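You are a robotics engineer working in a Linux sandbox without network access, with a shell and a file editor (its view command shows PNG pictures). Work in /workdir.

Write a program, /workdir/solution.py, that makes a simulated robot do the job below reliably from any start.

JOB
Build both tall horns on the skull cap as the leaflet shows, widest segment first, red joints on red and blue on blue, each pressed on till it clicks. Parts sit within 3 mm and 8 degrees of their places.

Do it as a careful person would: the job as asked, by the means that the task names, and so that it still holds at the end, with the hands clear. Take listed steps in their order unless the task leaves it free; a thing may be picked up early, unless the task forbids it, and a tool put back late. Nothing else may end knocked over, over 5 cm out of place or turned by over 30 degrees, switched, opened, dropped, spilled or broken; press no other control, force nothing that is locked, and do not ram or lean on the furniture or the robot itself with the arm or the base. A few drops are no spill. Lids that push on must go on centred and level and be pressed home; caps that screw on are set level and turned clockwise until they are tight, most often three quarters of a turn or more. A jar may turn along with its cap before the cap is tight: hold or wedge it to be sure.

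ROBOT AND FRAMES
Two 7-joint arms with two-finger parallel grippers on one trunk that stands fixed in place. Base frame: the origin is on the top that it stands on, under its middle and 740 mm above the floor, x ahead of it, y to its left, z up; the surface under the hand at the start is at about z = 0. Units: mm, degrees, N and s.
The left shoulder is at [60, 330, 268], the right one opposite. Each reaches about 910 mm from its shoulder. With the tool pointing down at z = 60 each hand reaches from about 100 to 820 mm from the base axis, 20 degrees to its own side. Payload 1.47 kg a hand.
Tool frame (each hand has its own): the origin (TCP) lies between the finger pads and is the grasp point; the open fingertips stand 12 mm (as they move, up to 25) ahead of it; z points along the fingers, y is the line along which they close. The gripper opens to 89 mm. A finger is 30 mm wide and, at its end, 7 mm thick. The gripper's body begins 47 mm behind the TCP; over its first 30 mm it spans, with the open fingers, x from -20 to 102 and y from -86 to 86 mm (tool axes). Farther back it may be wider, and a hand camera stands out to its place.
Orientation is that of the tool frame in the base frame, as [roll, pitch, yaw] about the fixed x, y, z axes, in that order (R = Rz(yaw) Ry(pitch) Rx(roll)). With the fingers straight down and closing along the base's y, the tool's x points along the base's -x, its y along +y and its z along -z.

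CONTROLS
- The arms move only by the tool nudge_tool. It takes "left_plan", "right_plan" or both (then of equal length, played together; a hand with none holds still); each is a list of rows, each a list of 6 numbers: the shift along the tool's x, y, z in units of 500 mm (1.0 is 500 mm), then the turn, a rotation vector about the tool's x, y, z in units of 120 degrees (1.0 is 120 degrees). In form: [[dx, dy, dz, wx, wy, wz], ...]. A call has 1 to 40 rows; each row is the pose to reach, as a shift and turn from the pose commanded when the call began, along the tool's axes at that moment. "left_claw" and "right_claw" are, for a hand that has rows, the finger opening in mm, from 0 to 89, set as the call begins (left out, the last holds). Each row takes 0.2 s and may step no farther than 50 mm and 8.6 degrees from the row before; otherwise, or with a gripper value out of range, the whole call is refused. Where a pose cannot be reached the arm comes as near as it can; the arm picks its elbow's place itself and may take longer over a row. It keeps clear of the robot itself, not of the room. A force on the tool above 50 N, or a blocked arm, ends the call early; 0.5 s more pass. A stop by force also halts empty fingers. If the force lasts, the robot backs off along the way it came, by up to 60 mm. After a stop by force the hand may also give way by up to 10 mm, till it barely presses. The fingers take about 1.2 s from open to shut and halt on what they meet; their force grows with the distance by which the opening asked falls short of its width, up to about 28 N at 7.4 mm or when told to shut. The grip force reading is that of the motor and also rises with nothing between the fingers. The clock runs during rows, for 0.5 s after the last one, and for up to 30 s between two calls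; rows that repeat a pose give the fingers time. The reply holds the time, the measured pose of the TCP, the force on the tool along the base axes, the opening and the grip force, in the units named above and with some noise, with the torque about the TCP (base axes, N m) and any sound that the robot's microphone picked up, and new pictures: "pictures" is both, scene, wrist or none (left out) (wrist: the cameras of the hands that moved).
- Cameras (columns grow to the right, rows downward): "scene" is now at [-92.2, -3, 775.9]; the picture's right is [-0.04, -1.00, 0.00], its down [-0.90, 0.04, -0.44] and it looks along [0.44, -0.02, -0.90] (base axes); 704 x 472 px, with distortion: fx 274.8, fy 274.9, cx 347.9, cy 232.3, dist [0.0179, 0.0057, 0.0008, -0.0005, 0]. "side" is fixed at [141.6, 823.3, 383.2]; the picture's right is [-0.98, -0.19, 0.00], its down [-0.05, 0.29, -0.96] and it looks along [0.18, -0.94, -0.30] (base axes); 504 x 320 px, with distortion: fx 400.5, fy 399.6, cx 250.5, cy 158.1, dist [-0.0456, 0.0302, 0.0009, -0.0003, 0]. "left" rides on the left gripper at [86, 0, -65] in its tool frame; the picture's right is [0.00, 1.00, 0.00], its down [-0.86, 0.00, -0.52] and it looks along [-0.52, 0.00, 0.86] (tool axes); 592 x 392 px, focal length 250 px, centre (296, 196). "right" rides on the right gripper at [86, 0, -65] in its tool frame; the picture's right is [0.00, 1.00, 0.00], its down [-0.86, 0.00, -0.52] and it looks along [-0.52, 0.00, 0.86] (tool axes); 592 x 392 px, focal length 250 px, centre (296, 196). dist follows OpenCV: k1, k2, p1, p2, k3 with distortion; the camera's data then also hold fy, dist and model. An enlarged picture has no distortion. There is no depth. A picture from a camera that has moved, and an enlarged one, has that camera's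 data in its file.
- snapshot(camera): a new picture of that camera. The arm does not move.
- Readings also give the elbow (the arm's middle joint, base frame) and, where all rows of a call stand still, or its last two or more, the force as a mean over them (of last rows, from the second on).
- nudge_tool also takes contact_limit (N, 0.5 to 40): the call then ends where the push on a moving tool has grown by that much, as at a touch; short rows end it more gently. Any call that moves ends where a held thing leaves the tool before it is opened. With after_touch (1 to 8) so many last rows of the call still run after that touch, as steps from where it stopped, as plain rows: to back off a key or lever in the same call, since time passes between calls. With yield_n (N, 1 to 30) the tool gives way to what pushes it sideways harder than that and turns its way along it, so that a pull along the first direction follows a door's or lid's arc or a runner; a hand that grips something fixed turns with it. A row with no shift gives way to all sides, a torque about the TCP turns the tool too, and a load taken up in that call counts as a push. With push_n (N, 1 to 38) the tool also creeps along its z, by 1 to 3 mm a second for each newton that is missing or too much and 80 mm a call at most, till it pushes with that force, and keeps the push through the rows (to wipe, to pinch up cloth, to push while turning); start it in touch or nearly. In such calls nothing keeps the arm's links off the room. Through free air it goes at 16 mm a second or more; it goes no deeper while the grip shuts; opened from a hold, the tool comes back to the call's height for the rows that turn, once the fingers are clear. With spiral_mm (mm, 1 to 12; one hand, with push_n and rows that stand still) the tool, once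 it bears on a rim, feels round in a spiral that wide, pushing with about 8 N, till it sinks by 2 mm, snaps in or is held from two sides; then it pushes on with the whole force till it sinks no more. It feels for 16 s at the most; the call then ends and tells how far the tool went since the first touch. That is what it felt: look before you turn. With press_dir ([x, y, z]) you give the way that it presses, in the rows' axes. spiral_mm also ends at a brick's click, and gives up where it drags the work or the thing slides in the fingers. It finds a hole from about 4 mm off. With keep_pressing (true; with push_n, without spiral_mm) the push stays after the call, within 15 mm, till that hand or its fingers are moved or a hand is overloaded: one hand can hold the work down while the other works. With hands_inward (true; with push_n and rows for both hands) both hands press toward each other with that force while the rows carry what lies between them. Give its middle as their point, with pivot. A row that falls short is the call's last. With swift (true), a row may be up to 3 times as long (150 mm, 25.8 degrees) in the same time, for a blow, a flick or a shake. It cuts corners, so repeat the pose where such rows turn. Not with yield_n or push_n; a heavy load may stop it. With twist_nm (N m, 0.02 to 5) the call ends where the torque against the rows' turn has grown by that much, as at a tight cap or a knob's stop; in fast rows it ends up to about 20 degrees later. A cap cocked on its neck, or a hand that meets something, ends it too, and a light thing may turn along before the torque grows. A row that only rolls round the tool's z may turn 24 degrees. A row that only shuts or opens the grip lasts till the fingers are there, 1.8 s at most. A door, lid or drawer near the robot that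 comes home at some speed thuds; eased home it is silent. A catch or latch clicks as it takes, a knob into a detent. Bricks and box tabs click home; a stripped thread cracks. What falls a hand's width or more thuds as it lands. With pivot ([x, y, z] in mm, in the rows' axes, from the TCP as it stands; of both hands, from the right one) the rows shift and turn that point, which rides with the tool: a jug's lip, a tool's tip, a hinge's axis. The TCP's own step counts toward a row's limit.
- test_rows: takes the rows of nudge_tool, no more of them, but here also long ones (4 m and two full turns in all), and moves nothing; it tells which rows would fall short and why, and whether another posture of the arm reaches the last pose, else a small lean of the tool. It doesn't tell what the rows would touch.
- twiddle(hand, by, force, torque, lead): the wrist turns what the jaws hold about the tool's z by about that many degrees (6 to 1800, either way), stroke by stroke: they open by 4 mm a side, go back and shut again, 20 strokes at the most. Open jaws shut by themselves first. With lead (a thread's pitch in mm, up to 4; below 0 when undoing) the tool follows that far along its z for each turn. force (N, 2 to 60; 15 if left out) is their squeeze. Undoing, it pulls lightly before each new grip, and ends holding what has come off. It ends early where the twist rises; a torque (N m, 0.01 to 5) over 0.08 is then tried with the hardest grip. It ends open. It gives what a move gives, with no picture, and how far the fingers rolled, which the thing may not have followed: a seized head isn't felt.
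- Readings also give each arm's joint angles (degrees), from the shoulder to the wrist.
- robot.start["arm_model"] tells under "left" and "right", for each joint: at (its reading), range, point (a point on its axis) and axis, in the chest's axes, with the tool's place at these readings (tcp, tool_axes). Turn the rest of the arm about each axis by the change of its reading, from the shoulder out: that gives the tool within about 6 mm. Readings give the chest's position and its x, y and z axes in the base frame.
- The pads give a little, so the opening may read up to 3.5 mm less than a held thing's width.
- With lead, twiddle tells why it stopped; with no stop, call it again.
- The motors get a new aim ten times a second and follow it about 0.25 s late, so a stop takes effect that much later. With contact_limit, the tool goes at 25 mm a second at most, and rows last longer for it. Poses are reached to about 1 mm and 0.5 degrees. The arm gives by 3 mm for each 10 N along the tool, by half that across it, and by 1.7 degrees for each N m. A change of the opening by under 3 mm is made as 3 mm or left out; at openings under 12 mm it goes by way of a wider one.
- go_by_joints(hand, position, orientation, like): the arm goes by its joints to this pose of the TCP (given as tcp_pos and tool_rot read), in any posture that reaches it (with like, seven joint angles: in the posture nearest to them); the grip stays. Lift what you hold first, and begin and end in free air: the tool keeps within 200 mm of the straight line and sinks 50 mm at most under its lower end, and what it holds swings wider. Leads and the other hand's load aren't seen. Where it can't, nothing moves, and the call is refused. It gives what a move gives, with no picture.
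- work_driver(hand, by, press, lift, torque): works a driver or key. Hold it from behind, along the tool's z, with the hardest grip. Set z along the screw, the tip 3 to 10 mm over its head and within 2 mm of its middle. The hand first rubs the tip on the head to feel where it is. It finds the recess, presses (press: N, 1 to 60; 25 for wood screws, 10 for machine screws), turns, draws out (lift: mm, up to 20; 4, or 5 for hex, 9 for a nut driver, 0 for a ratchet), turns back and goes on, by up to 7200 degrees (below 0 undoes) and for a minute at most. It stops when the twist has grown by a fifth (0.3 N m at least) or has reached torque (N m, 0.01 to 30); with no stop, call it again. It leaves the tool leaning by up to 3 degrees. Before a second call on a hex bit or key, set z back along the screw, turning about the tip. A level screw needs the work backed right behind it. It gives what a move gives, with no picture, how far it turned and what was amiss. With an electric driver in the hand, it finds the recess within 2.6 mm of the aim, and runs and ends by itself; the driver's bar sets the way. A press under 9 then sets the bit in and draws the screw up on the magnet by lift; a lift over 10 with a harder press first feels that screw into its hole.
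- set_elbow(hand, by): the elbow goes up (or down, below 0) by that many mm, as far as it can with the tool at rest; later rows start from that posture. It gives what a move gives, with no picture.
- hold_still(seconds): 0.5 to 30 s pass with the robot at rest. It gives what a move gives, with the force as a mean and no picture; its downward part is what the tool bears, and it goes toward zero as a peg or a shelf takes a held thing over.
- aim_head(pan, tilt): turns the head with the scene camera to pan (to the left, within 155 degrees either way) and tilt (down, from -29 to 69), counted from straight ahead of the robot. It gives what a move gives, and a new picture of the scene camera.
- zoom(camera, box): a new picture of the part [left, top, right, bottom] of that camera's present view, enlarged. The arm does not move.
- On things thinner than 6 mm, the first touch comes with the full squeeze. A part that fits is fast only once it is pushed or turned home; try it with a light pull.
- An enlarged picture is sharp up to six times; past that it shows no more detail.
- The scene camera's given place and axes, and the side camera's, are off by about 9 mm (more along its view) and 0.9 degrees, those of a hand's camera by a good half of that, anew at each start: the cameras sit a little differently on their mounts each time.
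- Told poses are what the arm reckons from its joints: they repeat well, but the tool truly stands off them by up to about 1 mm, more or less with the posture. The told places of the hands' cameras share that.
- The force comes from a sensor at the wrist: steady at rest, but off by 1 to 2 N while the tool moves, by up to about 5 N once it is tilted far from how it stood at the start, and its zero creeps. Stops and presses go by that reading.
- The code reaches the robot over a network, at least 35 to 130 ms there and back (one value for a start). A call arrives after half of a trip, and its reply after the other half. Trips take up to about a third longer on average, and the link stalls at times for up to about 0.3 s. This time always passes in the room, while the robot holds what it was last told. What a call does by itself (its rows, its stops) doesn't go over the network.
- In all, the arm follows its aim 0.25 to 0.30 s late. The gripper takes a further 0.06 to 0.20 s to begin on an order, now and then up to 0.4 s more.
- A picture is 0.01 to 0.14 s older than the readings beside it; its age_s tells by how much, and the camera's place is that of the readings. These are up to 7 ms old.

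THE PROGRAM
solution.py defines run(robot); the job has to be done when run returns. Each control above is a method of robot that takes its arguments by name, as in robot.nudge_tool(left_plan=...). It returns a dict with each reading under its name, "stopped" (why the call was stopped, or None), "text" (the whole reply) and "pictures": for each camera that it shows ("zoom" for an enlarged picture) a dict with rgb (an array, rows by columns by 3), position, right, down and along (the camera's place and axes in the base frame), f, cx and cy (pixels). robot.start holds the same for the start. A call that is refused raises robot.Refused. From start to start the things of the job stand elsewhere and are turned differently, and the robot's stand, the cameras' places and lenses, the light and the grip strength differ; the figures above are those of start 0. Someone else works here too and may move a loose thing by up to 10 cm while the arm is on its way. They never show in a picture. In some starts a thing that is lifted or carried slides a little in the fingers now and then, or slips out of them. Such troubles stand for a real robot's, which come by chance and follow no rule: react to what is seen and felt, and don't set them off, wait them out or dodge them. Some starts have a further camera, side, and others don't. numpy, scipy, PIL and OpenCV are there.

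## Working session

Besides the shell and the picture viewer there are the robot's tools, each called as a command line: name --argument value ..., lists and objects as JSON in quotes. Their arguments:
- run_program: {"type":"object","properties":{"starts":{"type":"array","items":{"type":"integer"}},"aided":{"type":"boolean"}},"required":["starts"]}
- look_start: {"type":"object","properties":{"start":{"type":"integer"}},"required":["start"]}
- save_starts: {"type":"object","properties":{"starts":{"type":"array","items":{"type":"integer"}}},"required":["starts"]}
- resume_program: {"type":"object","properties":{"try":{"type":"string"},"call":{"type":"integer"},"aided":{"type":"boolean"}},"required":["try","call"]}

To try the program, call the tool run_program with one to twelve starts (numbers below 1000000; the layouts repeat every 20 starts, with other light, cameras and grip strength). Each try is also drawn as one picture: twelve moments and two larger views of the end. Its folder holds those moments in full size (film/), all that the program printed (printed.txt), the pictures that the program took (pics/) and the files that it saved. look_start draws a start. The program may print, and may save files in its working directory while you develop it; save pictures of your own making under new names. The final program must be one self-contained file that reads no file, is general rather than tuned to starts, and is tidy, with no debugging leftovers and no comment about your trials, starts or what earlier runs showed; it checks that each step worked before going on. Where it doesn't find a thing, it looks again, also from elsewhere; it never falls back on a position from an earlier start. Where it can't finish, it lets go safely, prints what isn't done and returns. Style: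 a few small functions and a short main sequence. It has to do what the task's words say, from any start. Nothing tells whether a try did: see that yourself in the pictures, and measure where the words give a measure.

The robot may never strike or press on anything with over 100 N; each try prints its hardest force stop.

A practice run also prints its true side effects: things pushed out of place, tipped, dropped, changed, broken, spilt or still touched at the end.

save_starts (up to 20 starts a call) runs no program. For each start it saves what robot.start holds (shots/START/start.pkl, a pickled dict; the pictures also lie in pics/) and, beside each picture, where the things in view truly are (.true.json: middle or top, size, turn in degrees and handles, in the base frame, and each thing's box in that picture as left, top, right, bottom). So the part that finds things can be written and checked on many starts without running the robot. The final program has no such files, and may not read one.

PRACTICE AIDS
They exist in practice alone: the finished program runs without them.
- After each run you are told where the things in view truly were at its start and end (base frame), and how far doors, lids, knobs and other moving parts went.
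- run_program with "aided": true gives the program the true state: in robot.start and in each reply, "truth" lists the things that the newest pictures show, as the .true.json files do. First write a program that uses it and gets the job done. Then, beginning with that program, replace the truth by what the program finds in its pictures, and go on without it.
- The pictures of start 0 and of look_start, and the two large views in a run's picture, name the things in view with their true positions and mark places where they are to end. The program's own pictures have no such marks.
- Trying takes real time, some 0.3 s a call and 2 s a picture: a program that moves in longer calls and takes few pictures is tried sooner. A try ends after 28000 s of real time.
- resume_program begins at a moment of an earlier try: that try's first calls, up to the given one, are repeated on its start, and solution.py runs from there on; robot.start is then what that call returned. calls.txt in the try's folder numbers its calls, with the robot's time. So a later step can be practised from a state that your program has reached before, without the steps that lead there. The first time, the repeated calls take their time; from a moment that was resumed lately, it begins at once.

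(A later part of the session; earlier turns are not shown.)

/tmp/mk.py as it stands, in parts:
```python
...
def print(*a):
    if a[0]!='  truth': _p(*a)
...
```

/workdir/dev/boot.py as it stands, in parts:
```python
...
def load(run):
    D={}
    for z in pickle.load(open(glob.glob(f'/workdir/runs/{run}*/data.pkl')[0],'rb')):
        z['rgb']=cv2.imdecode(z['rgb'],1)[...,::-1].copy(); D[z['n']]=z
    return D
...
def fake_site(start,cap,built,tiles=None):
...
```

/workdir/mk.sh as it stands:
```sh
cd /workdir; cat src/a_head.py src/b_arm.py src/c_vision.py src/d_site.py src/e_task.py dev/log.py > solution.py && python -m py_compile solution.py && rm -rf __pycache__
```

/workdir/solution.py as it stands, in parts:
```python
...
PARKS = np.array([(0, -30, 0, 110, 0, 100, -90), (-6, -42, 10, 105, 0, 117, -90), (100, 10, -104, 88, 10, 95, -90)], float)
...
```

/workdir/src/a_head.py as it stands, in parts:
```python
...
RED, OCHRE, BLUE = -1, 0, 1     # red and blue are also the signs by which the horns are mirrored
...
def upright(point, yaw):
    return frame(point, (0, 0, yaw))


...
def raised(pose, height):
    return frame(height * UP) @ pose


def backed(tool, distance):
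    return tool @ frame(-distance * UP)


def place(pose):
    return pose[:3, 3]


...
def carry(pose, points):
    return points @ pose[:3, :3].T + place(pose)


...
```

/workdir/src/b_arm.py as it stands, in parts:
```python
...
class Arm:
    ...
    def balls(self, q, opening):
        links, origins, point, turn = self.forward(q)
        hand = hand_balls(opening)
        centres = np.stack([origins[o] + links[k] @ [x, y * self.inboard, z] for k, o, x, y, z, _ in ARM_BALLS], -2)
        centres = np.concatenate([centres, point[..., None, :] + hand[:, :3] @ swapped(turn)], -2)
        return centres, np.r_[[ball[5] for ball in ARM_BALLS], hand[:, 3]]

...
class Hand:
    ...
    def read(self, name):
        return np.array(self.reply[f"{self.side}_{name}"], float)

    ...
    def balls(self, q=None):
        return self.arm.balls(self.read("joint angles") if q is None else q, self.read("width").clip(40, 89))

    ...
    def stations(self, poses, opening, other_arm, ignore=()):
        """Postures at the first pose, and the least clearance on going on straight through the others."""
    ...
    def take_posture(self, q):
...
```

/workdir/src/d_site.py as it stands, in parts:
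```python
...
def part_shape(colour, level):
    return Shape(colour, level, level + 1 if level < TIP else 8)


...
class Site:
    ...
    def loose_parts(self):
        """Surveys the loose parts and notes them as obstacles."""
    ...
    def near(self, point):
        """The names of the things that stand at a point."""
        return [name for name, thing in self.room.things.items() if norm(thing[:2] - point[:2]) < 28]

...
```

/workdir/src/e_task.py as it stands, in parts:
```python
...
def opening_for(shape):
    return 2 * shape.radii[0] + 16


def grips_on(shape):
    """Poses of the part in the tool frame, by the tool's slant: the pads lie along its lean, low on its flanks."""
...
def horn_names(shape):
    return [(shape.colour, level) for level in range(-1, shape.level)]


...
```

```bash
cd /workdir && cat src/e_task.py dev/log.py dev/boot.py
```

```text
# ---------------------------------------------------------------- the job

FINGERTIPS = 24.0           # ahead of the TCP

def opening_for(shape):
    return 2 * shape.radii[0] + 16


def grips_on(shape):
    """Poses of the part in the tool frame, by the tool's slant: the pads lie along its lean, low on its flanks."""
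    grips = {}
    for (slant, toward), side in product([(0, 0), *product((16, 28), range(0, 360, 45))], (1, -1)):
        z = (upright((0, 0, 0), toward) @ frame(turn=(0, 180 + slant, 0)))[:3, 2]
        y = side * unit(np.cross(shape.spine[60], z))
        tool = np.eye(4)
        tool[:3, :3] = np.c_[np.cross(y, z), y, z]
        height = 3.5 + np.abs(tool[2, :2]) @ [15, opening_for(shape) / 2 + 4]
        tool[:3, 3] = shape.at(height + 3) - 3 * UP
        if height < 17:
            grips[slant, toward, side] = inv(backed(tool, FINGERTIPS))
    return grips


def horn_names(shape):
    return [(shape.colour, level) for level in range(-1, shape.level)]


def pick(site, shape):
    """Finds a part and lifts it; returns the hand and the part's pose in it."""
    part, seat = site.locate(shape), site.seat(shape.colour, shape.level)
    grips, opening, itself = grips_on(shape), opening_for(shape), site.near(carry(part, shape.anchor))
    options = {way: [[backed(part @ inv(grip), HOVER), part @ inv(grip)], [raised(seat @ inv(grip), HOVER), seat @ inv(grip)]]
               for way, grip in grips.items()}
    hand, way = site.assign(options, opening, itself + horn_names(shape))
    grip, pictures = grips[way], []
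    hand.open_to(89)
    hand.travel(options[way][0], opening, itself)
    for distance in (HOVER, shape.top[2] + 8, 0):
        if pictures:
            hand.open_to(opening)
            if not hand.go(backed(part @ inv(grip), shape.top[2] + 8), rest=2) or not distance and hand.touch(part @ inv(grip), 6):
                raise Trouble("the fingers do not get down to it")
        pictures.append(hand.look(carry(part, shape.top / 2), 40))
        before, (part, match) = part, fit(shape, part, pictures, STANDING)
        last = fit(shape, part, pictures[-1:], STANDING, (0.5,))[1]
        note("pick", hand.side, way, distance, place(part), yaw_of(part), match, last, truth=(shape, part))
        if last < 0.6 * GOOD_MATCH or apart(part, before) > 5:
            raise Trouble("it has been moved")
    between = carry(inv(grip), FINGERTIPS * UP)
    grip = inv(hand.pose) @ part
    grip[1, 3] -= carry(grip, between)[1]
    hand.open_to(0)
    if not 2 * shape.radii[:60].min() - 4 < hand.read("width") < 2 * shape.radii.max() + 2:
        raise Trouble("the fingers did not shut on it")
    for name in itself:
        del site.room.things[name]
    hand.shift(HOVER * UP, step=20)
    return hand, grip


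def in_hand(hand, shape, grip):
    """Measures the held part's pose in the tool frame anew."""
    if hand.read("width") < shape.radii[0]:
        raise Trouble("it slipped out of the fingers")
    pictures = [hand.look(carry(grip, shape.top / 2), 40, tool=np.eye(4))]
    firm = fit(shape, grip, pictures, (1, 1, 0.2, 0.3, 0.3, 1))
    slid = fit(shape, grip, pictures, (5,) * 6, (7, 5, 3, 2, 1.2, 0.7, 0.5))
    for found in (firm, slid):
        note("  in hand", place(inv(grip) @ found[0]), turn_of(inv(grip) @ found[0]), found[1], truth=(shape, hand.pose @ found[0]))
    grip, match = slid if slid[1] > 1.2 * firm[1] else firm
    if match < 0.6 * GOOD_MATCH:
        raise Trouble("it does not sit well in the fingers")
    return grip


def find_joint(hand, colour, level, seat):
    """Measures the bare joint on which the part of a level goes."""
    joint, picture = Shape(colour, level, level), hand.look(place(seat), 36)
    found, match = fit(joint, seat, [picture], (5, 5, 0.2, 0.3, 0.3, 2), (5, 3, 2, 1.2, 0.7, 0.5))
    note("joint", place(inv(seat) @ found), turn_of(inv(seat) @ found), match)
    if match < GOOD_MATCH or apart(found, seat) > 6:
        raise Trouble("the joint is not where it was")
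    return upright(place(found), yaw_of(found))


def set_on(site, hand, shape, grip):
    """Slides the held part over its peg, presses it as hard as the grip allows and lets go; returns where it sits."""
    seat = site.seat(shape.colour, shape.level)
    grip = in_hand(hand, shape, grip)
    hand.travel([raised(seat @ inv(grip), HOVER), seat @ inv(grip)], opening_for(shape), horn_names(shape))
    seat = find_joint(hand, shape.colour, shape.level, seat)
    for _ in range(3):
        hand.go(raised(seat @ inv(grip), 20), step=20, rest=2)
        grip = in_hand(hand, shape, grip)
        hand.go(raised(seat @ inv(grip), 13), rest=3)
        hand.snapped, rest_force = False, hand.read("wrist_force")
        hand.touch(raised(seat @ inv(grip), -3), 4)
        note("touch", place(inv(seat) @ hand.pose @ grip), hand.read("wrist_force") - rest_force)
        hand.press(10, rest_force, 9)
        note("eased", place(inv(seat) @ hand.pose @ grip), hand.snapped)
        if hand.snapped or (hand.pose @ grip)[2, 3] < seat[2, 3] + 3:
            hand.press(36, rest_force, 3)
            note("pressed", place(inv(seat) @ hand.pose @ grip), hand.snapped)
            hand.open_to(opening_for(shape))
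            hand.go(backed(hand.pose, shape.top[2] + 16), step=20)
            return seat
    raise Trouble("it does not go over its peg")


def press_home(hand, shape, seat):
    """Presses a segment with the shut fingertips, as nearly over its socket as its own peg allows."""
    lean = shape.top * [1, 1, 0]
    on_peg = norm(lean) < shape.peg - 2
    spot = RISE * UP + (shape.peg_height * UP if on_peg else lean - unit(lean) * (shape.peg + 16.5))
    x, y, _ = seat[:3, :3] @ lean
    tool = max((pointing_down(carry(seat, spot + 23 * UP), np.degrees(np.arctan2(y, x)) + turn) for turn in (0, 180)),
               key=lambda tool: tool[:3, 0] @ hand.pose[:3, 0])
    hand.go(raised(tool, 22), claw=0, rest=5)
    rest_force = hand.read("wrist_force")
    hand.touch(raised(tool, -4), 3)
    hand.press(42, rest_force)
    note("pressed home", place(inv(tool) @ hand.pose), hand.snapped)
    hand.shift(25 * UP, step=20)


def add(site, shape):
    hand, grip = pick(site, shape)
    seat = set_on(site, hand, shape, grip)
    if not hand.snapped and not shape.pointed:
        press_home(hand, shape, seat)
    hand.go(backed(seat @ inv(grip), HOVER + 10), claw=89, rest=3)
    found, match = fit(shape, seat, [hand.look(carry(seat, shape.top / 2), 42)], STANDING)
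    note("after", place(inv(seat) @ found), turn_of(inv(seat) @ found), match, truth=(shape, site.seat(shape.colour, shape.level)))
    if not hand.snapped:
        raise Trouble("it did not click")
    site.built[shape.colour] += 1
    site.note_horns()


def run(robot):
    site = Site(robot)
    for hand in site.hands:
        site.find_cap(hand)
        note("cap", place(site.cap), yaw_of(site.cap))
    for level, colour in product(range(TIP + 1), (RED, BLUE)):
        note("PART", level, colour)
        site.tried.clear()
        for _ in range(3):
            try:
                add(site, part_shape(colour, level))
                break
            except Trouble as trouble:
                print("TROUBLE", trouble)
                if str(trouble) not in ("it has been moved", "the fingers do not get down to it"):
                    return
                for hand in site.hands:
                    if hand.pose[2, 3] < 110:
                        hand.shift((120 - hand.pose[2, 3]) * UP)
    site.park()


import pickle, time, json, traceback
np.set_printoptions(suppress=True,precision=1,linewidth=250,sign=' ')
ROBOT=None
def fmt(a):
    if isinstance(a,(float,np.floating)): return '%.2f'%a
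    return str(a)
def note(*a,truth=None):
    t=''
    if truth and ROBOT.aided:
        shape,pose=truth
        T=[u for u in ROBOT.robot.snapshot(camera=ROBOT.side).get('truth',[]) if 'jointed' in u['name']] if 0 else [u for u in ROBOT.truth if 'jointed' in u['name']]
        c=carry(pose,shape.top/2+4*UP*(not shape.pointed))
        if T:
            u=min(T,key=lambda u:norm(u['centre']-c))
            t=f"| true {u['centre']} yaw err {(yaw_of(pose)-u['yaw']-180*(shape.colour<0)+180)%360-180:.1f} tilt {u.get('tilt')} z {u['foot_top_z']}"
    line=' '.join(fmt(x) for x in a)+' '+t
    print(f'[{ROBOT.n}]',line,file=ROBOT.g,flush=True); print('   #',line,file=ROBOT.f,flush=True)
class Logged:
    def __init__(s, robot):
        s.robot=robot; s.start=robot.start; s.Refused=robot.Refused; s.n=0; s.f=open('log.txt','w'); s.g=open('notes.txt','w'); s.last=robot.start; s.truth=robot.start.get('truth'); s.aided=bool(s.truth); s.pics=[]
    def __getattr__(s,name):
        def call(**a):
            s.n+=1; side=s.side=a.get('hand') or ('left' if 'left_plan' in a or a.get('camera')=='left' else 'right')
            args={k:(np.round(np.array(v[-1])*[500,500,500,120,120,120],1).tolist()+[len(v)] if k.endswith('plan') else np.round(v,1).tolist() if isinstance(v,list) else v) for k,v in a.items()}
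            try: r=getattr(s.robot,name)(**a)
            except s.Refused as e:
                s.n-=1; print('REFUSED',name,args,e,file=s.f,flush=True); raise
            if r.get('truth'): s.truth=r['truth']
            if name=='zoom':
                s.lastpic=r['pictures']['zoom']; s.lastpic['n']=s.n; print(s.n,name,args,file=s.f,flush=True); return r
            s.last=r
            extra=[l for l in r['text'].split('\n') if not l.startswith(('left_','right_','clock','chest','head','left joints','right joints'))]
            if any('thud' in l or 'left the' in l or 'blocked' in l for l in extra): print(f'[{s.n}] EVENT',extra,file=s.g,flush=True)
            if any('snap' in l for l in extra): print(f'[{s.n}] SNAP between',s.force,r[side+'_wrist_force'],file=s.g,flush=True)
            s.force=r[side+'_wrist_force']
            print(s.n,name,args,'->',r['clock'],r[side+'_tcp_pos'],r[side+'_tool_rot'],'F',r[side+'_wrist_force'],'M',r[side+'_moment'],'w',r[side+'_width'],'q',np.round(r[side+'_joint angles']).astype(int).tolist(),extra,file=s.f,flush=True)
            return r
        return call
_init=Picture.__init__
def _keep(self,data,camera):
    _init(self,data,camera)
    if ROBOT and 'n' in data: ROBOT.pics.append(dict(n=data['n'],f=data['f'],cx=data['cx'],cy=data['cy'],camera=camera.copy(),truth=ROBOT.truth,rgb=cv2.imencode('.jpg',data['rgb'][...,::-1],[1,96,cv2.IMWRITE_JPEG_SAMPLING_FACTOR,cv2.IMWRITE_JPEG_SAMPLING_FACTOR_444])[1]))
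Picture.__init__=_keep
_run=run
def run(robot):
    global ROBOT
    ROBOT=Logged(robot)
    try: _run(ROBOT)
    finally:
        pickle.dump(ROBOT.pics,open('data.pkl','wb')); print('calls',ROBOT.n,'clock',ROBOT.last['clock'])
import pickle,glob,json,time,sys
for f in ('src/a_head','src/b_arm','src/c_vision','src/d_site','src/e_task','dev/mont','dev/mock2'): exec(open('/workdir/'+f+'.py').read())
np.set_printoptions(suppress=True,precision=2,linewidth=190)
NOMINAL=frame((86, 0, -65), (0, -31.2, 0)) @ frame(turn=(0, 0, 90))
def note(*a,truth=None): print(*a)
def overlay(pic,shape,pose,im=None):
    im=pic.rgb.clip(0,255).astype(np.uint8) if im is None else im
    P,_=shape.edges(carry(inv(pose),place(pic.camera)))
    for p in pic.project(carry(pose,P)): cv2.circle(im,(int(p[0]*8),int(p[1]*8)),9,(0,255,0),-1,cv2.LINE_AA,3)
    return im
def load(run):
    D={}
    for z in pickle.load(open(glob.glob(f'/workdir/runs/{run}*/data.pkl')[0],'rb')):
        z['rgb']=cv2.imdecode(z['rgb'],1)[...,::-1].copy(); D[z['n']]=z
    return D
def pic(z): return Picture(z,z['camera'])
def fake_site(start,cap,built,tiles=None):
    s=Site.__new__(Site); s.robot=Mock(start); s.room=Room()
    r,l=s.hands=[Hand(s.robot,k,s.room) for k in ('right','left')]; r.other,l.other=l,r
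    s.cap=cap; s.board=cap[2,3]-46; s.built=built
    if tiles:
        s.correction=tiles[0]['camera']
        s.survey=lambda z:{t:distinct([p for tile in tiles for p in patches(pic(tile),t,z)]) for t in TINTS}
    return s
```

```bash
cd /workdir && sh mk.sh && wc -l solution.py
```

```text
957 solution.py
```

run_program --starts '[0]' --aided true

```text
start 0: the program ran to its end; ended at 834 s after 642 calls; force stops 0; side effects: none; picture: runs/033_start0/film.png
truly, at the start (base frame, mm): red-jointed horn segment middle [365.0, 230.0, 27.0], turned -81.0 degrees; red-jointed horn segment middle [274.0, 281.0, 27.0], turned -62.0 degrees; red-jointed horn segment middle [194.0, 164.0, 27.0], turned -71.0 degrees; red-jointed horn segment middle [363.0, 320.0, 26.0], turned -109.0 degrees; red-jointed horn segment middle [195.0, 254.0, 26.0], turned -104.0 degrees; red-jointed horn segment middle [361.0, 144.0, 26.0], turned -64.0 degrees; red-jointed horn tip middle [283.0, 183.0, 36.0], turned -125.0 degrees; blue-jointed horn segment middle [275.0, -300.0, 27.0], turned -67.0 degrees; blue-jointed horn segment middle [361.0, -161.0, 27.0], turned -69.0 degrees; blue-jointed horn segment middle [361.0, -339.0, 27.0], turned -92.0 degrees; blue-jointed horn segment middle [278.0, -210.0, 26.0], turned -104.0 degrees; blue-jointed horn segment middle [366.0, -255.0, 26.0], turned -105.0 degrees; blue-jointed horn segment middle [194.0, -274.0, 26.0], turned -107.0 degrees; blue-jointed horn tip middle [200.0, -181.0, 36.0], turned -94.0 degrees; tall horn leaflet middle [543.0, -53.0, 133.0], turned -96.0 degrees; skull cap middle [260.0, -10.0, 37.0], turned -90.0 degrees
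truly, at the end (base frame, mm): red-jointed horn segment middle [261.0, 36.0, 73.0], turned -90.0 degrees; red-jointed horn segment middle [262.0, 39.0, 100.0], turned -88.0 degrees; red-jointed horn segment middle [265.0, 47.0, 127.0], turned -90.0 degrees; red-jointed horn segment middle [269.0, 58.0, 153.0], turned -91.0 degrees; red-jointed horn segment middle [275.0, 70.0, 180.0], turned -90.0 degrees; red-jointed horn segment middle [282.0, 81.0, 207.0], turned -90.0 degrees; red-jointed horn tip middle [283.0, 183.0, 36.0], turned -125.0 degrees; blue-jointed horn segment middle [261.0, -56.0, 73.0], turned -91.0 degrees; blue-jointed horn segment middle [262.0, -60.0, 100.0], turned -91.0 degrees; blue-jointed horn segment middle [265.0, -67.0, 127.0], turned -90.0 degrees; blue-jointed horn segment middle [269.0, -78.0, 153.0], turned -90.0 degrees; blue-jointed horn segment middle [275.0, -90.0, 180.0], turned -91.0 degrees; blue-jointed horn segment middle [281.0, -101.0, 207.0], turned -91.0 degrees; blue-jointed horn tip middle [201.0, -181.0, 36.0], turned -94.0 degrees; bath lid middle [296.0, 500.0, 42.0], turned -90.0 degrees; white pellet cup middle [185.0, 510.0, 39.0], turned -90.0 degrees
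TROUBLE it has been moved
TROUBLE the left arm finds no clear way
calls 642 clock 834.2
```

```bash
cd /workdir && sed -n '/PART 4 -1/,$p' runs/033_start0/notes.txt | cut -c1-200; tail -30 runs/033_start0/log.txt | cut -c1-260
```

```text
[471] PART 4 -1 
[477] locate [ 202.5  259.7   36.5] 13.34 13.22 [ 193.3  250.5    9.1] 76.42 0.55 
[480] pick left (16, 270, 1) 80 [ 193.1  250.5    8.9] 74.86 0.48 0.52 | true [196.0, 254.0, 26.0] yaw err -1.1 tilt 0 z [9.0, 44.0]
[483] pick left (16, 270, 1) 35.00 [ 193.   250.8    8.4] 75.16 0.52 0.62 | true [196.0, 254.0, 26.0] yaw err -0.8 tilt 0 z [9.0, 44.0]
[486] pick left (16, 270, 1) 0 [ 192.8  251.     8.1] 75.58 0.51 0.64 | true [196.0, 254.0, 26.0] yaw err -0.4 tilt 0 z [9.0, 44.0]
[489]   in hand [ 0.1 -0.1  0. ] [-0.  -0.   0.1] 0.63 | true [196.0, 254.0, 107.0] yaw err -0.2 tilt 0 z [90.0, 125.0]
[489]   in hand [ 0.1 -0.2 -0. ] [-0.2 -0.3  0. ] 0.65 | true [196.0, 254.0, 107.0] yaw err -0.3 tilt 0 z [90.0, 125.0]
[492] joint [ 0.2 -0.8 -0. ] [-0.  0. -0.] 0.64 
[494]   in hand [-0.2 -0.1  0. ] [-0.  -0.   0.2] 0.63 | true [275.0, 70.0, 201.0] yaw err -0.2 tilt 1 z [183.0, 218.0]
[494]   in hand [-0.3 -0.2  0.1] [-0.  -0.2  0.9] 0.65 | true [275.0, 70.0, 201.0] yaw err 0.5 tilt 1 z [183.0, 218.0]
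[496] touch [ 0.1  0.1  4.6] [-0.5  0.   0.3] 
[501] eased [ 0.3 -0.2  0.5] False 
[509] SNAP between [-3.6, 3.9, 26.3] [-2.7, 1.7, 26.9]
[510] pressed [ 0.6 -0.2 -0.7] True 
[514] after [ 0.3  0.1 -0.2] [-0.   0.  -0.5] 0.55 | true [275.0, 70.0, 180.0] yaw err -0.2 tilt 0 z [163.0, 198.0]
[514] PART 4 1 
[520] locate [ 367.4 -265.3   36.5] 12.96 13.32 [ 365.7 -249.8    9.5] -104.84 0.56 
[523] pick right (0, 0, 1) 80 [ 365.9 -249.7    9.3] -105.47 0.63 0.66 | true [366.0, -255.0, 26.0] yaw err -0.5 tilt 0 z [9.0, 44.0]
[526] pick right (0, 0, 1) 35.00 [ 365.8 -249.9    9.1] -105.48 0.57 0.63 | true [366.0, -255.0, 26.0] yaw err -0.5 tilt 0 z [9.0, 44.0]
[529] pick right (0, 0, 1) 0 [ 365.8 -249.8    9.3] -105.57 0.56 0.66 | true [366.0, -255.0, 26.0] yaw err -0.6 tilt 0 z [9.0, 44.0]
[532]   in hand [ 0.4  0.1 -0. ] [-0.  0. -0.] 0.62 | true [367.0, -255.0, 107.0] yaw err 0.5 tilt 0 z [89.0, 124.0]
[532]   in hand [ 0.5  0.1 -0. ] [-0.2  0.2 -0.2] 0.62 | true [367.0, -255.0, 107.0] yaw err 0.4 tilt 0 z [89.0, 124.0]
[535] joint [-0.8  1.  -0. ] [-0.   0.   0.1] 0.66 
[537]   in hand [-0.1 -0.1  0. ] [-0.  0. -0.] 0.60 | true [274.0, -90.0, 200.0] yaw err 0.1 tilt 0 z [183.0, 218.0]
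[537]   in hand [-0.4 -0.1  0.2] [-0.3  0.4 -0.4] 0.61 | true [274.0, -90.0, 200.0] yaw err -0.3 tilt 0 z [183.0, 218.0]
[539] touch [ 0.2  0.2  0.8] [-0.3 -0.1  0.7] 
[544] eased [ 0.5  0.5  0.7] False 
[549] SNAP between [-1.0, -1.5, 14.7] [-2.3, -2.5, 17.9]
[550] pressed [ 0.7  0.3 -0.4] True 
[554] after [ 0.1  0.4 -0.2] [-0.   0.  -1.2] 0.54 | true [274.0, -90.0, 180.0] yaw err 0.8 tilt 0 z [163.0, 198.0]
[554] PART 5 -1 
[560] locate [ 363.3  150.6   36.5] 10.23 10.34 [ 360.9  140.1    9.2] 116.20 0.62 
[563] pick left (0, 0, 1) 80 [ 361.4  140.2    9. ] 116.50 0.64 0.66 | true [362.0, 144.0, 26.0] yaw err 0.5 tilt 0 z [9.0, 44.0]
[566] pick left (0, 0, 1) 35.00 [ 361.4  140.4    8.8] 116.50 0.67 0.67 | true [362.0, 144.0, 26.0] yaw err 0.5 tilt 0 z [9.0, 44.0]
[569] pick left (0, 0, 1) 0 [ 361.4  140.5    8.6] 116.70 0.56 0.65 | true [362.0, 144.0, 26.0] yaw err 0.7 tilt 0 z [9.0, 44.0]
[572]   in hand [ 0.2  0.3  0. ] [-0.   0.   0.1] 0.69 | true [362.0, 144.0, 107.0] yaw err -0.1 tilt 0 z [90.0, 125.0]
[572]   in hand [ 0.1  0.4  0.1] [ 0.   0.4 -0.1] 0.71 | true [362.0, 144.0, 107.0] yaw err -0.3 tilt 0 z [90.0, 125.0]
[576] joint [ 0.4 -1.4 -0. ] [ 0.  0. -0.] 0.62 
[578]   in hand [-0.1  0.1  0. ] [ 0.  0. -0.] 0.61 | true [281.0, 80.0, 229.0] yaw err 0.1 tilt 0 z [211.0, 246.0]
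[578]   in hand [-0.4  0.4  0.3] [ 0.3  0.6 -0.3] 0.63 | true [281.0, 80.0, 229.0] yaw err -0.2 tilt 0 z [211.0, 246.0]
[580] touch [ 0.3 -0.2  0.2] [-0.2  0.6  0.3] 
[584] eased [ 0.1 -0.7  0.4] False 
[592] SNAP between [-1.3, 2.8, 22.4] [-3.1, 3.0, 24.8]
[593] pressed [ 1.2 -0.4 -1.4] True 
[597] after [-0.4  0.  -0.2] [ 0.   0.   0.4] 0.52 | true [282.0, 81.0, 207.0] yaw err -0.2 tilt 0 z [190.0, 225.0]
[597] PART 5 1 
[603] locate [ 196.5 -282.3   36.5] 10.00 10.30 [ 192.9 -269.8    9.4] -107.18 0.62 
[606] pick right (28, 180, -1) 80 [ 193.1 -270.2    9.4] -106.17 0.61 0.62 | true [194.0, -274.0, 26.0] yaw err 0.8 tilt 0 z [9.0, 44.0]
[609] pick right (28, 180, -1) 35.00 [ 193.1 -270.1    9.4] -106.80 0.47 0.53 | true [194.0, -274.0, 26.0] yaw err 0.2 tilt 0 z [9.0, 44.0]
[612] pick right (28, 180, -1) 0 [ 193.1 -270.1    9.2] -107.18 0.47 0.50 | true [194.0, -274.0, 26.0] yaw err -0.2 tilt 0 z [9.0, 44.0]
[615]   in hand [ 0.   0.1 -0. ] [ 0. -0.  0.] 0.61 | true [194.0, -274.0, 107.0] yaw err -0.1 tilt 0 z [90.0, 124.0]
[615]   in hand [ 1.5  0.4 -3. ] [ 1.1 -4.  -1.2] 0.45 | true [194.0, -274.0, 107.0] yaw err -1.4 tilt 0 z [90.0, 124.0]
[618] joint [-0.4  1.4 -0. ] [-0.  -0.  -0.1] 0.45 
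[620]   in hand [ 0.1 -0.   0. ] [-0.  0. -0.] 0.51 | true [282.0, -102.0, 228.0] yaw err 0.0 tilt 0 z [210.0, 245.0]
[620]   in hand [ 1.3  0.7 -3.7] [ 1.8 -3.9 -1.6] 0.45 | true [282.0, -102.0, 228.0] yaw err -1.6 tilt 0 z [210.0, 245.0]
[622] touch [-0.3  0.6  0.8] [-0.2 -0.3  1. ] 
[627] eased [-0.1  0.5  0.8] False 
[631] SNAP between [-1.5, -2.4, 14.8] [-2.0, -2.9, 17.2]
[632] pressed [ 0.4  0.5 -0.7] True 
[636] after [-0.   0.3 -0. ] [-0.   0.  -1.5] 0.55 | true [281.0, -101.0, 207.0] yaw err 0.8 tilt 0 z [190.0, 225.0]
[636] PART 6 -1 
[642] locate [ 280.8  180.5   36.5] 16.58 12.68 [ 279.2  185.3    9.6] 54.09 0.48 
   #   in hand [ 0.1 -0.   0. ] [-0.  0. -0.] 0.51 | true [282.0, -102.0, 228.0] yaw err 0.0 tilt 0 z [210.0, 245.0]
   #   in hand [ 1.3  0.7 -3.7] [ 1.8 -3.9 -1.6] 0.45 | true [282.0, -102.0, 228.0] yaw err -1.6 tilt 0 z [210.0, 245.0]
621 nudge_tool {'right_plan': [-3.7, -1.2, 5.5, -0.2, -0.1, 0.3, 4]} -> 804.0 [283.7, -93.1, 238.8] [169.5, -26.1, -67.1] F [-0.3, -0.4, -0.4] M [0.04, -0.03, 0.02] w 24.8 q [-10, -21, 61, 125, -1, 86, 116] []
622 nudge_tool {'contact_limit': 4, 'right_plan': [-7.0, -2.6, 14.2, 0.1, 0.0, -0.2, 10]} -> 806.5 [284.4, -92.9, 226.6] [169.4, -26.1, -67.1] F [-0.5, -0.7, 0.6] M [0.02, 0.01, 0.01] w 24.8 q [-11, -20, 62, 126, -1, 84, 116] ["stopped in row 10 (right hand): 
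   # touch [-0.3  0.6  0.8] [-0.2 -0.3  1. ] 
623 nudge_tool {'right_plan': [-1.3, -0.4, 2.7, 0.0, 0.0, 0.0, 5]} -> 808.0 [284.8, -92.8, 226.4] [169.3, -26.2, -67.1] F [-2.2, -2.3, 7.9] M [-0.07, 0.1, 0.02] w 24.8 q [-11, -20, 62, 126, -2, 84, 117] []
624 nudge_tool {'right_plan': [-0.3, 0.3, 1.2, 0.0, 0.0, 0.0, 3]} -> 809.2 [284.5, -93.2, 226.3] [169.5, -26.2, -67.1] F [-1.0, -1.7, 9.6] M [-0.05, 0.08, 0.01] w 24.8 q [-11, -20, 62, 126, -1, 84, 116] []
625 nudge_tool {'right_plan': [-0.2, 0.1, 0.8, 0.0, 0.0, 0.0, 3]} -> 810.4 [284.5, -93.2, 226.3] [169.5, -26.2, -67.1] F [-0.9, -1.6, 9.5] M [-0.08, 0.09, 0.01] w 24.8 q [-11, -20, 62, 126, -1, 84, 116] []
626 nudge_tool {'right_plan': [-0.2, 0.1, 0.8, 0.0, 0.0, 0.0, 3]} -> 811.5 [284.5, -93.3, 226.2] [169.5, -26.2, -67.2] F [-1.1, -1.8, 12.1] M [-0.08, 0.08, 0.01] w 24.8 q [-11, -20, 62, 126, -1, 84, 116] []
627 nudge_tool {'right_plan': [2.2, -0.0, -4.9, 0.0, 0.0, 0.0, 3]} -> 812.9 [284.3, -93.1, 226.6] [169.4, -26.1, -67.1] F [-0.4, -0.4, 0.5] M [-0.01, -0.01, 0.01] w 24.8 q [-11, -20, 62, 126, -1, 84, 116] []
   # eased [-0.1  0.5  0.8] False 
628 nudge_tool {'right_plan': [-1.3, -0.5, 2.6, 0.0, 0.0, 0.0, 5]} -> 814.4 [284.8, -92.9, 226.3] [169.3, -26.3, -67.1] F [-1.9, -2.0, 7.9] M [-0.1, 0.09, 0.01] w 24.8 q [-11, -20, 62, 126, -2, 84, 117] []
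629 nudge_tool {'right_plan': [-0.6, 0.1, 1.7, 0.0, 0.0, 0.0, 4]} -> 815.8 [284.6, -93.2, 226.2] [169.5, -26.2, -67.1] F [-1.1, -2.0, 12.3] M [-0.07, 0.11, -0.01] w 24.8 q [-11, -20, 62, 126, -1, 84, 117] []
630 nudge_tool {'right_plan': [-0.6, -0.0, 1.7, 0.0, 0.0, 0.0, 4]} -> 817.2 [284.7, -93.2, 226.1] [169.5, -26.3, -67.2] F [-1.5, -2.4, 14.8] M [-0.11, 0.1, 0.01] w 24.8 q [-11, -20, 62, 126, -1, 84, 117] []
631 nudge_tool {'right_plan': [-0.6, 0.1, 1.8, 0.0, 0.0, 0.0, 4]} -> 818.5 [284.4, -93.6, 224.9] [169.4, -26.4, -67.2] F [-2.0, -2.9, 17.2] M [-0.2, 0.16, -0.02] w 24.8 q [-11, -20, 63, 126, -2, 84, 117] ['heard: snap']
632 nudge_tool {'right_plan': [2.8, 0.2, -6.2, 0.0, 0.0, 0.0, 3]} -> 819.7 [284.2, -93.5, 225.1] [169.4, -26.3, -67.1] F [-1.1, -0.6, 3.2] M [-0.07, -0.01, -0.03] w 24.8 q [-11, -20, 62, 127, -1, 84, 117] []
   # pressed [ 0.4  0.5 -0.7] True 
633 nudge_tool {'right_plan': [0.0, 0.0, 0.0, 0.0, 0.0, 0.0, 5], 'right_claw': 42.45680181427466} -> 821.9 [284.0, -93.9, 224.6] [169.4, -26.3, -67.1] F [-0.1, -0.2, -0.4] M [0.01, 0.0, 0.0] w 42.5 q [-11, -20, 62, 127, -1, 84, 117] []
634 nudge_tool {'right_plan': [0.0, -0.0, -43.0, -0.0, -0.0, 0.0, 4]} -> 823.3 [283.9, -73.9, 262.3] [169.4, -26.3, -67.1] F [-0.2, -0.5, -0.5] M [0.02, -0.02, 0.0] w 42.5 q [-12, -18, 64, 119, -2, 91, 118] []
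635 nudge_tool {'right_plan': [0.1, 0.2, -48.6, 0.1, -0.2, -0.2, 5], 'right_claw': 89.0} -> 824.8 [284.6, -51.3, 305.7] [169.8, -25.8, -67.3] F [-0.3, -0.4, -0.5] M [0.02, -0.03, 0.0] w 88.7 q [-15, -13, 69, 109, -5, 98, 121] []
636 zoom {'camera': 'right', 'box': [210, 116, 375, 226]}
   # after [-0.   0.3 -0. ] [-0.   0.  -1.5] 0.55 | true [281.0, -101.0, 207.0] yaw err 0.8 tilt 0 z [190.0, 225.0]
   # PART 6 -1 
637 go_by_joints {'hand': 'right', 'position': [358.8, -330.0, 437.0], 'like': [0.0, -30.0, 0.0, 110.0, 0.0, 100.0, -90.0], 'orientation': [180.0, 0.0, 90.0]} -> 829.8 [359.2, -330.6, 436.6] [-179.8, -0.2, 89.9] F [0.2, 0.2, -0.5] M [-0.04, 0.02, -0.02] w 88.7
638 zoom {'camera': 'scene', 'box': [163, 168, 365, 295]}
639 zoom {'camera': 'scene', 'box': [328, 168, 531, 295]}
640 go_by_joints {'hand': 'left', 'position': [280.8, 260.5, 136.5], 'like': [10.2, -45.7, 8.0, 169.4, 6.9, 56.2, -78.0], 'orientation': [180.0, 0.0, -90.0]} -> 832.8 [280.9, 260.8, 137.2] [179.9, 0.0, -90.2] F [-0.2, -0.8, 0.1] M [0.13, -0.03, -0.01] w 88.7 q
641 nudge_tool {'left_plan': [0.3, 0.1, 0.7, 0.1, 0.0, -0.2, 4]} -> 834.2 [280.8, 260.4, 136.2] [179.9, 0.0, -89.7] F [0.0, -0.8, 0.4] M [0.12, -0.01, -0.01] w 88.7 q [10, -46, 9, 169, 8, 56, -78] []
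642 zoom {'camera': 'left', 'box': [171, 0, 427, 128]}
   # locate [ 280.8  180.5   36.5] 16.58 12.68 [ 279.2  185.3    9.6] 54.09 0.48 
```

View /workdir/runs/033_start0/film.png

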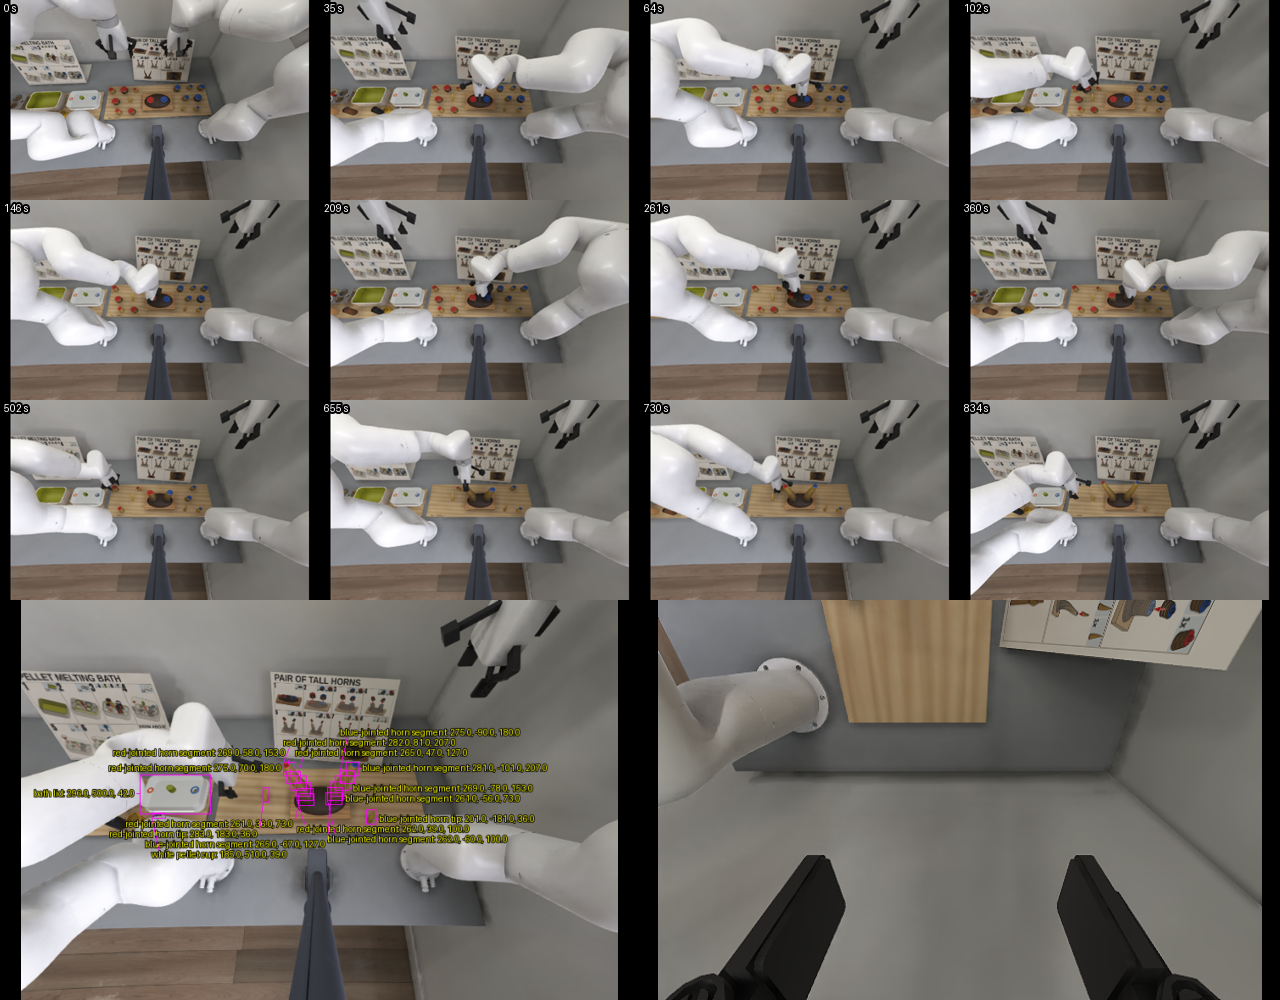

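```bash
cd /workdir && cat dev/mock2.py dev/mont.py && cat > /tmp/b1.py <<'E'
exec(open('/workdir/dev/boot.py').read())
D=load('033')
s=fake_site(0,upright((260,-10,55.4),0),{RED:6,BLUE:6},[D[638],D[639]])
s.tried=Counter()
r,l=s.hands
for h,q in ((r,PARKS[0]),(l,np.array([10,-46,9,169,8,56,-78.]))):
    h.take_posture(q)
s.room.right,s.room.left,s.room.far=-465,465,417
s.loose_parts()
print(s.room.things)
shape=part_shape(RED,6); part=upright((279.2,185.3,9.6),54)
seat=s.seat(RED,6)
grips,opening,itself=grips_on(shape),opening_for(shape),s.near(carry(part,shape.anchor))
print(itself, place(seat), shape.top)
for way,grip in grips.items():
    paths=[[backed(part @ inv(grip), HOVER), part @ inv(grip)], [raised(seat @ inv(grip), HOVER), seat @ inv(grip)]]
    out=[]
    for h in s.hands:
        for p,ign in ((paths[0],itself+horn_names(shape)),(paths[0],itself),(paths[1],horn_names(shape))):
            q,c=h.stations(p,opening,h.other.balls(PARKS[0]),ign); out.append(round(c.max(initial=-99)))
    print(way,out)
E
python /tmp/b1.py
```

```text
import pickle, json, time
class Mock:
    class Refused(Exception): pass
    def __init__(s,i):
        s.start=pickle.load(open(f'shots/{i}/start.pkl','rb')); s.K={k:Arm(k) for k in ('left','right')}
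        s.q={k:np.array(s.start[k+'_joint angles']) for k in s.K}; s.log=[]; s.w={k:89 for k in s.K}
    def reply(s):
        r=dict(stopped=None,text='',clock=0,truth=[])
        for k in s.K:
            p,R=s.K[k].forward(s.q[k])[2:]
            r.update({k+'_tcp_pos':list(p),k+'_tool_rot':Rotation.from_matrix(R).as_euler('xyz',degrees=True),k+'_joint angles':list(s.q[k]),k+'_wrist_force':[0,0,0],k+'_moment':0,k+'_width':s.w[k],k+'_grasp_force':0})
        return r
    def go_by_joints(s,hand,position,orientation,like): s.q[hand]=np.array(like); s.log.append((hand[0],np.round(like).astype(int).tolist(),np.round(position).astype(int).tolist())); return s.reply()
    def nudge_tool(s,**a):
        for k in s.K:
            if k+'_claw' in a: s.w[k]=a[k+'_claw']
            if k+'_plan' in a:
                p,R=s.K[k].forward(s.q[k])[2:]; P=np.eye(4); P[:3,:3]=R; P[:3,3]=p
                for row in a[k+'_plan']:
                    row=np.array(row); N=s.K[k].postures(P@frame(row[:3]*500,row[3:]*120))
                    s.q[k]=N[distances(s.q[k][None],N).argmin()]
        return s.reply()
import numpy as np, cv2
def mont(ims,out,cols=4,w=360,labels=None):
    ims=[cv2.resize(i,(w,int(i.shape[0]*w/i.shape[1])),interpolation=cv2.INTER_AREA) for i in ims]
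    h=max(i.shape[0] for i in ims); W=np.zeros((h*((len(ims)+cols-1)//cols),w*cols,3),np.uint8)
    for k,i in enumerate(ims):
        i=i.copy()
        if labels: cv2.putText(i,str(labels[k]),(3,14),0,0.45,(255,255,255),1)
        W[(k//cols)*h:(k//cols)*h+i.shape[0],(k%cols)*w:(k%cols+1)*w]=i
    cv2.imwrite(out,W[...,::-1])
{(np.float64(311.21039128315783), np.float64(515.6381669359737), np.float64(36.4)): (np.float64(311.21039128315783), np.float64(515.6381669359737), np.float64(24.123565550669312), np.float64(63.4)), (np.float64(197.7558161870579), np.float64(-182.03116554812658), np.float64(36.4)): (np.float64(197.7558161870579), np.float64(-182.03116554812658), np.float64(23.735311391402007), np.float64(63.4)), (np.float64(280.66581657751294), np.float64(180.5444516018237), np.float64(36.4)): (np.float64(280.66581657751294), np.float64(180.5444516018237), np.float64(24.321746033607063), np.float64(63.4)), (np.float64(305.5858145989276), np.float64(431.3200914493826), np.float64(36.4)): (np.float64(305.5858145989276), np.float64(431.3200914493826), np.float64(17.174922837244658), np.float64(63.4)), ('cap', -45): (np.float64(260.0), np.float64(-55.0), 70, np.float64(32.4)), ('cap', 0): (np.float64(260.0), np.float64(-10.0), 70, np.float64(32.4)), ('cap', 45): (np.float64(260.0), np.float64(35.0), 70, np.float64(32.4)), (-1, -1): (np.float64(260.0), np.float64(36.0), 30, np.float64(64.4)), (-1, 0): (np.float64(260.359375), np.float64(37.01577597742164), np.float64(33.05), np.float64(91.4)), (-1, 1): (np.float64(261.796875), np.float64(40.57577597742164), np.float64(30.926172284498094), np.float64(118.4)), (-1, 2): (np.float64(264.671875), np.float64(47.825775977421635), np.float64(28.708969682626275), np.float64(145.4)), (-1, 3): (np.float64(268.984375), np.float64(58.76577597742164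), np.float64(26.377460286707517), np.float64(172.4)), (-1, 4): (np.float64(274.734375), np.float64(71.23422402257836), np.float64(23.900618518821943), np.float64(199.4)), (-1, 5): (np.float64(281.921875), np.float64(82.17422402257836), np.float64(21.22840090713733), np.float64(226.4)), (1, -1): (np.float64(260.0), np.float64(-56.0), 30, np.float64(64.4)), (1, 0): (np.float64(260.359375), np.float64(-57.01577597742164), np.float64(33.05), np.float64(91.4)), (1, 1): (np.float64(261.796875), np.float64(-60.57577597742164), np.float64(30.926172284498094), np.float64(118.4)), (1, 2): (np.float64(264.671875), np.float64(-67.82577597742164), np.float64(28.708969682626275), np.float64(145.4)), (1, 3): (np.float64(268.984375), np.float64(-78.76577597742164), np.float64(26.377460286707517), np.float64(172.4)), (1, 4): (np.float64(274.734375), np.float64(-91.23422402257836), np.float64(23.900618518821943), np.float64(199.4)), (1, 5): (np.float64(281.921875), np.float64(-102.17422402257836), np.float64(21.22840090713733), np.float64(226.4))}
[(np.float64(280.66581657751294), np.float64(180.5444516018237), np.float64(36.4))] [285.88  86.88 217.4 ] [  7.12 -20.12  54.  ]
(0, 0, 1) [25, 22, 40, 15, 15, 40]
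(0, 0, -1) [25, 22, 40, 25, 25, 40]
(16, 0, 1) [5, 5, 12, 28, 28, 40]
(16, 0, -1) [5, 5, 12, 28, 28, 40]
(16, 45, 1) [13, 13, 40, 29, 29, 40]
(16, 45, -1) [13, 13, 40, 29, 29, 40]
(16, 90, 1) [30, 30, 40, -99, -99, 40]
(16, 90, -1) [30, 30, 40, -99, -99, 40]
(16, 135, 1) [30, 30, 40, -99, -99, 40]
(16, 135, -1) [30, 30, 40, -21, -21, 40]
(16, 180, 1) [29, 1, 40, 29, 1, 40]
(16, 180, -1) [29, 1, 40, 29, 1, 40]
(16, 225, 1) [29, -10, 40, 29, -10, 40]
(16, 225, -1) [29, -10, 40, 29, -10, 40]
(16, 270, 1) [28, 5, 40, 28, 5, 40]
(16, 270, -1) [28, 14, 40, 28, 14, 40]
(16, 315, 1) [29, 29, 9, 29, 29, 40]
(16, 315, -1) [29, 29, 9, 29, 29, 40]
(28, 0, 1) [-99, -99, -17, 30, 30, 40]
(28, 0, -1) [-99, -99, -17, 30, 30, 40]
(28, 45, 1) [4, 4, 40, 17, 17, -41]
(28, 45, -1) [4, 4, 40, 17, 17, 17]
(28, 90, 1) [-16, -16, 40, -99, -99, 40]
(28, 90, -1) [-16, -16, 40, -99, -99, 40]
(28, 135, 1) [-1, -1, 40, -99, -99, 40]
(28, 135, -1) [-1, -1, 40, -99, -99, 40]
(28, 180, 1) [-99, -99, 40, 30, -11, 40]
(28, 180, -1) [-99, -99, 40, 30, -11, 40]
(28, 225, 1) [30, -34, 40, 30, -34, 40]
(28, 225, -1) [30, -34, 40, 30, -34, 40]
(28, 270, 1) [30, 10, 40, 30, 10, 40]
(28, 270, -1) [30, 27, 40, 30, 27, 40]
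(28, 315, 1) [30, 30, -20, 30, 30, 40]
(28, 315, -1) [30, 15, -20, 30, 15, 40]
```

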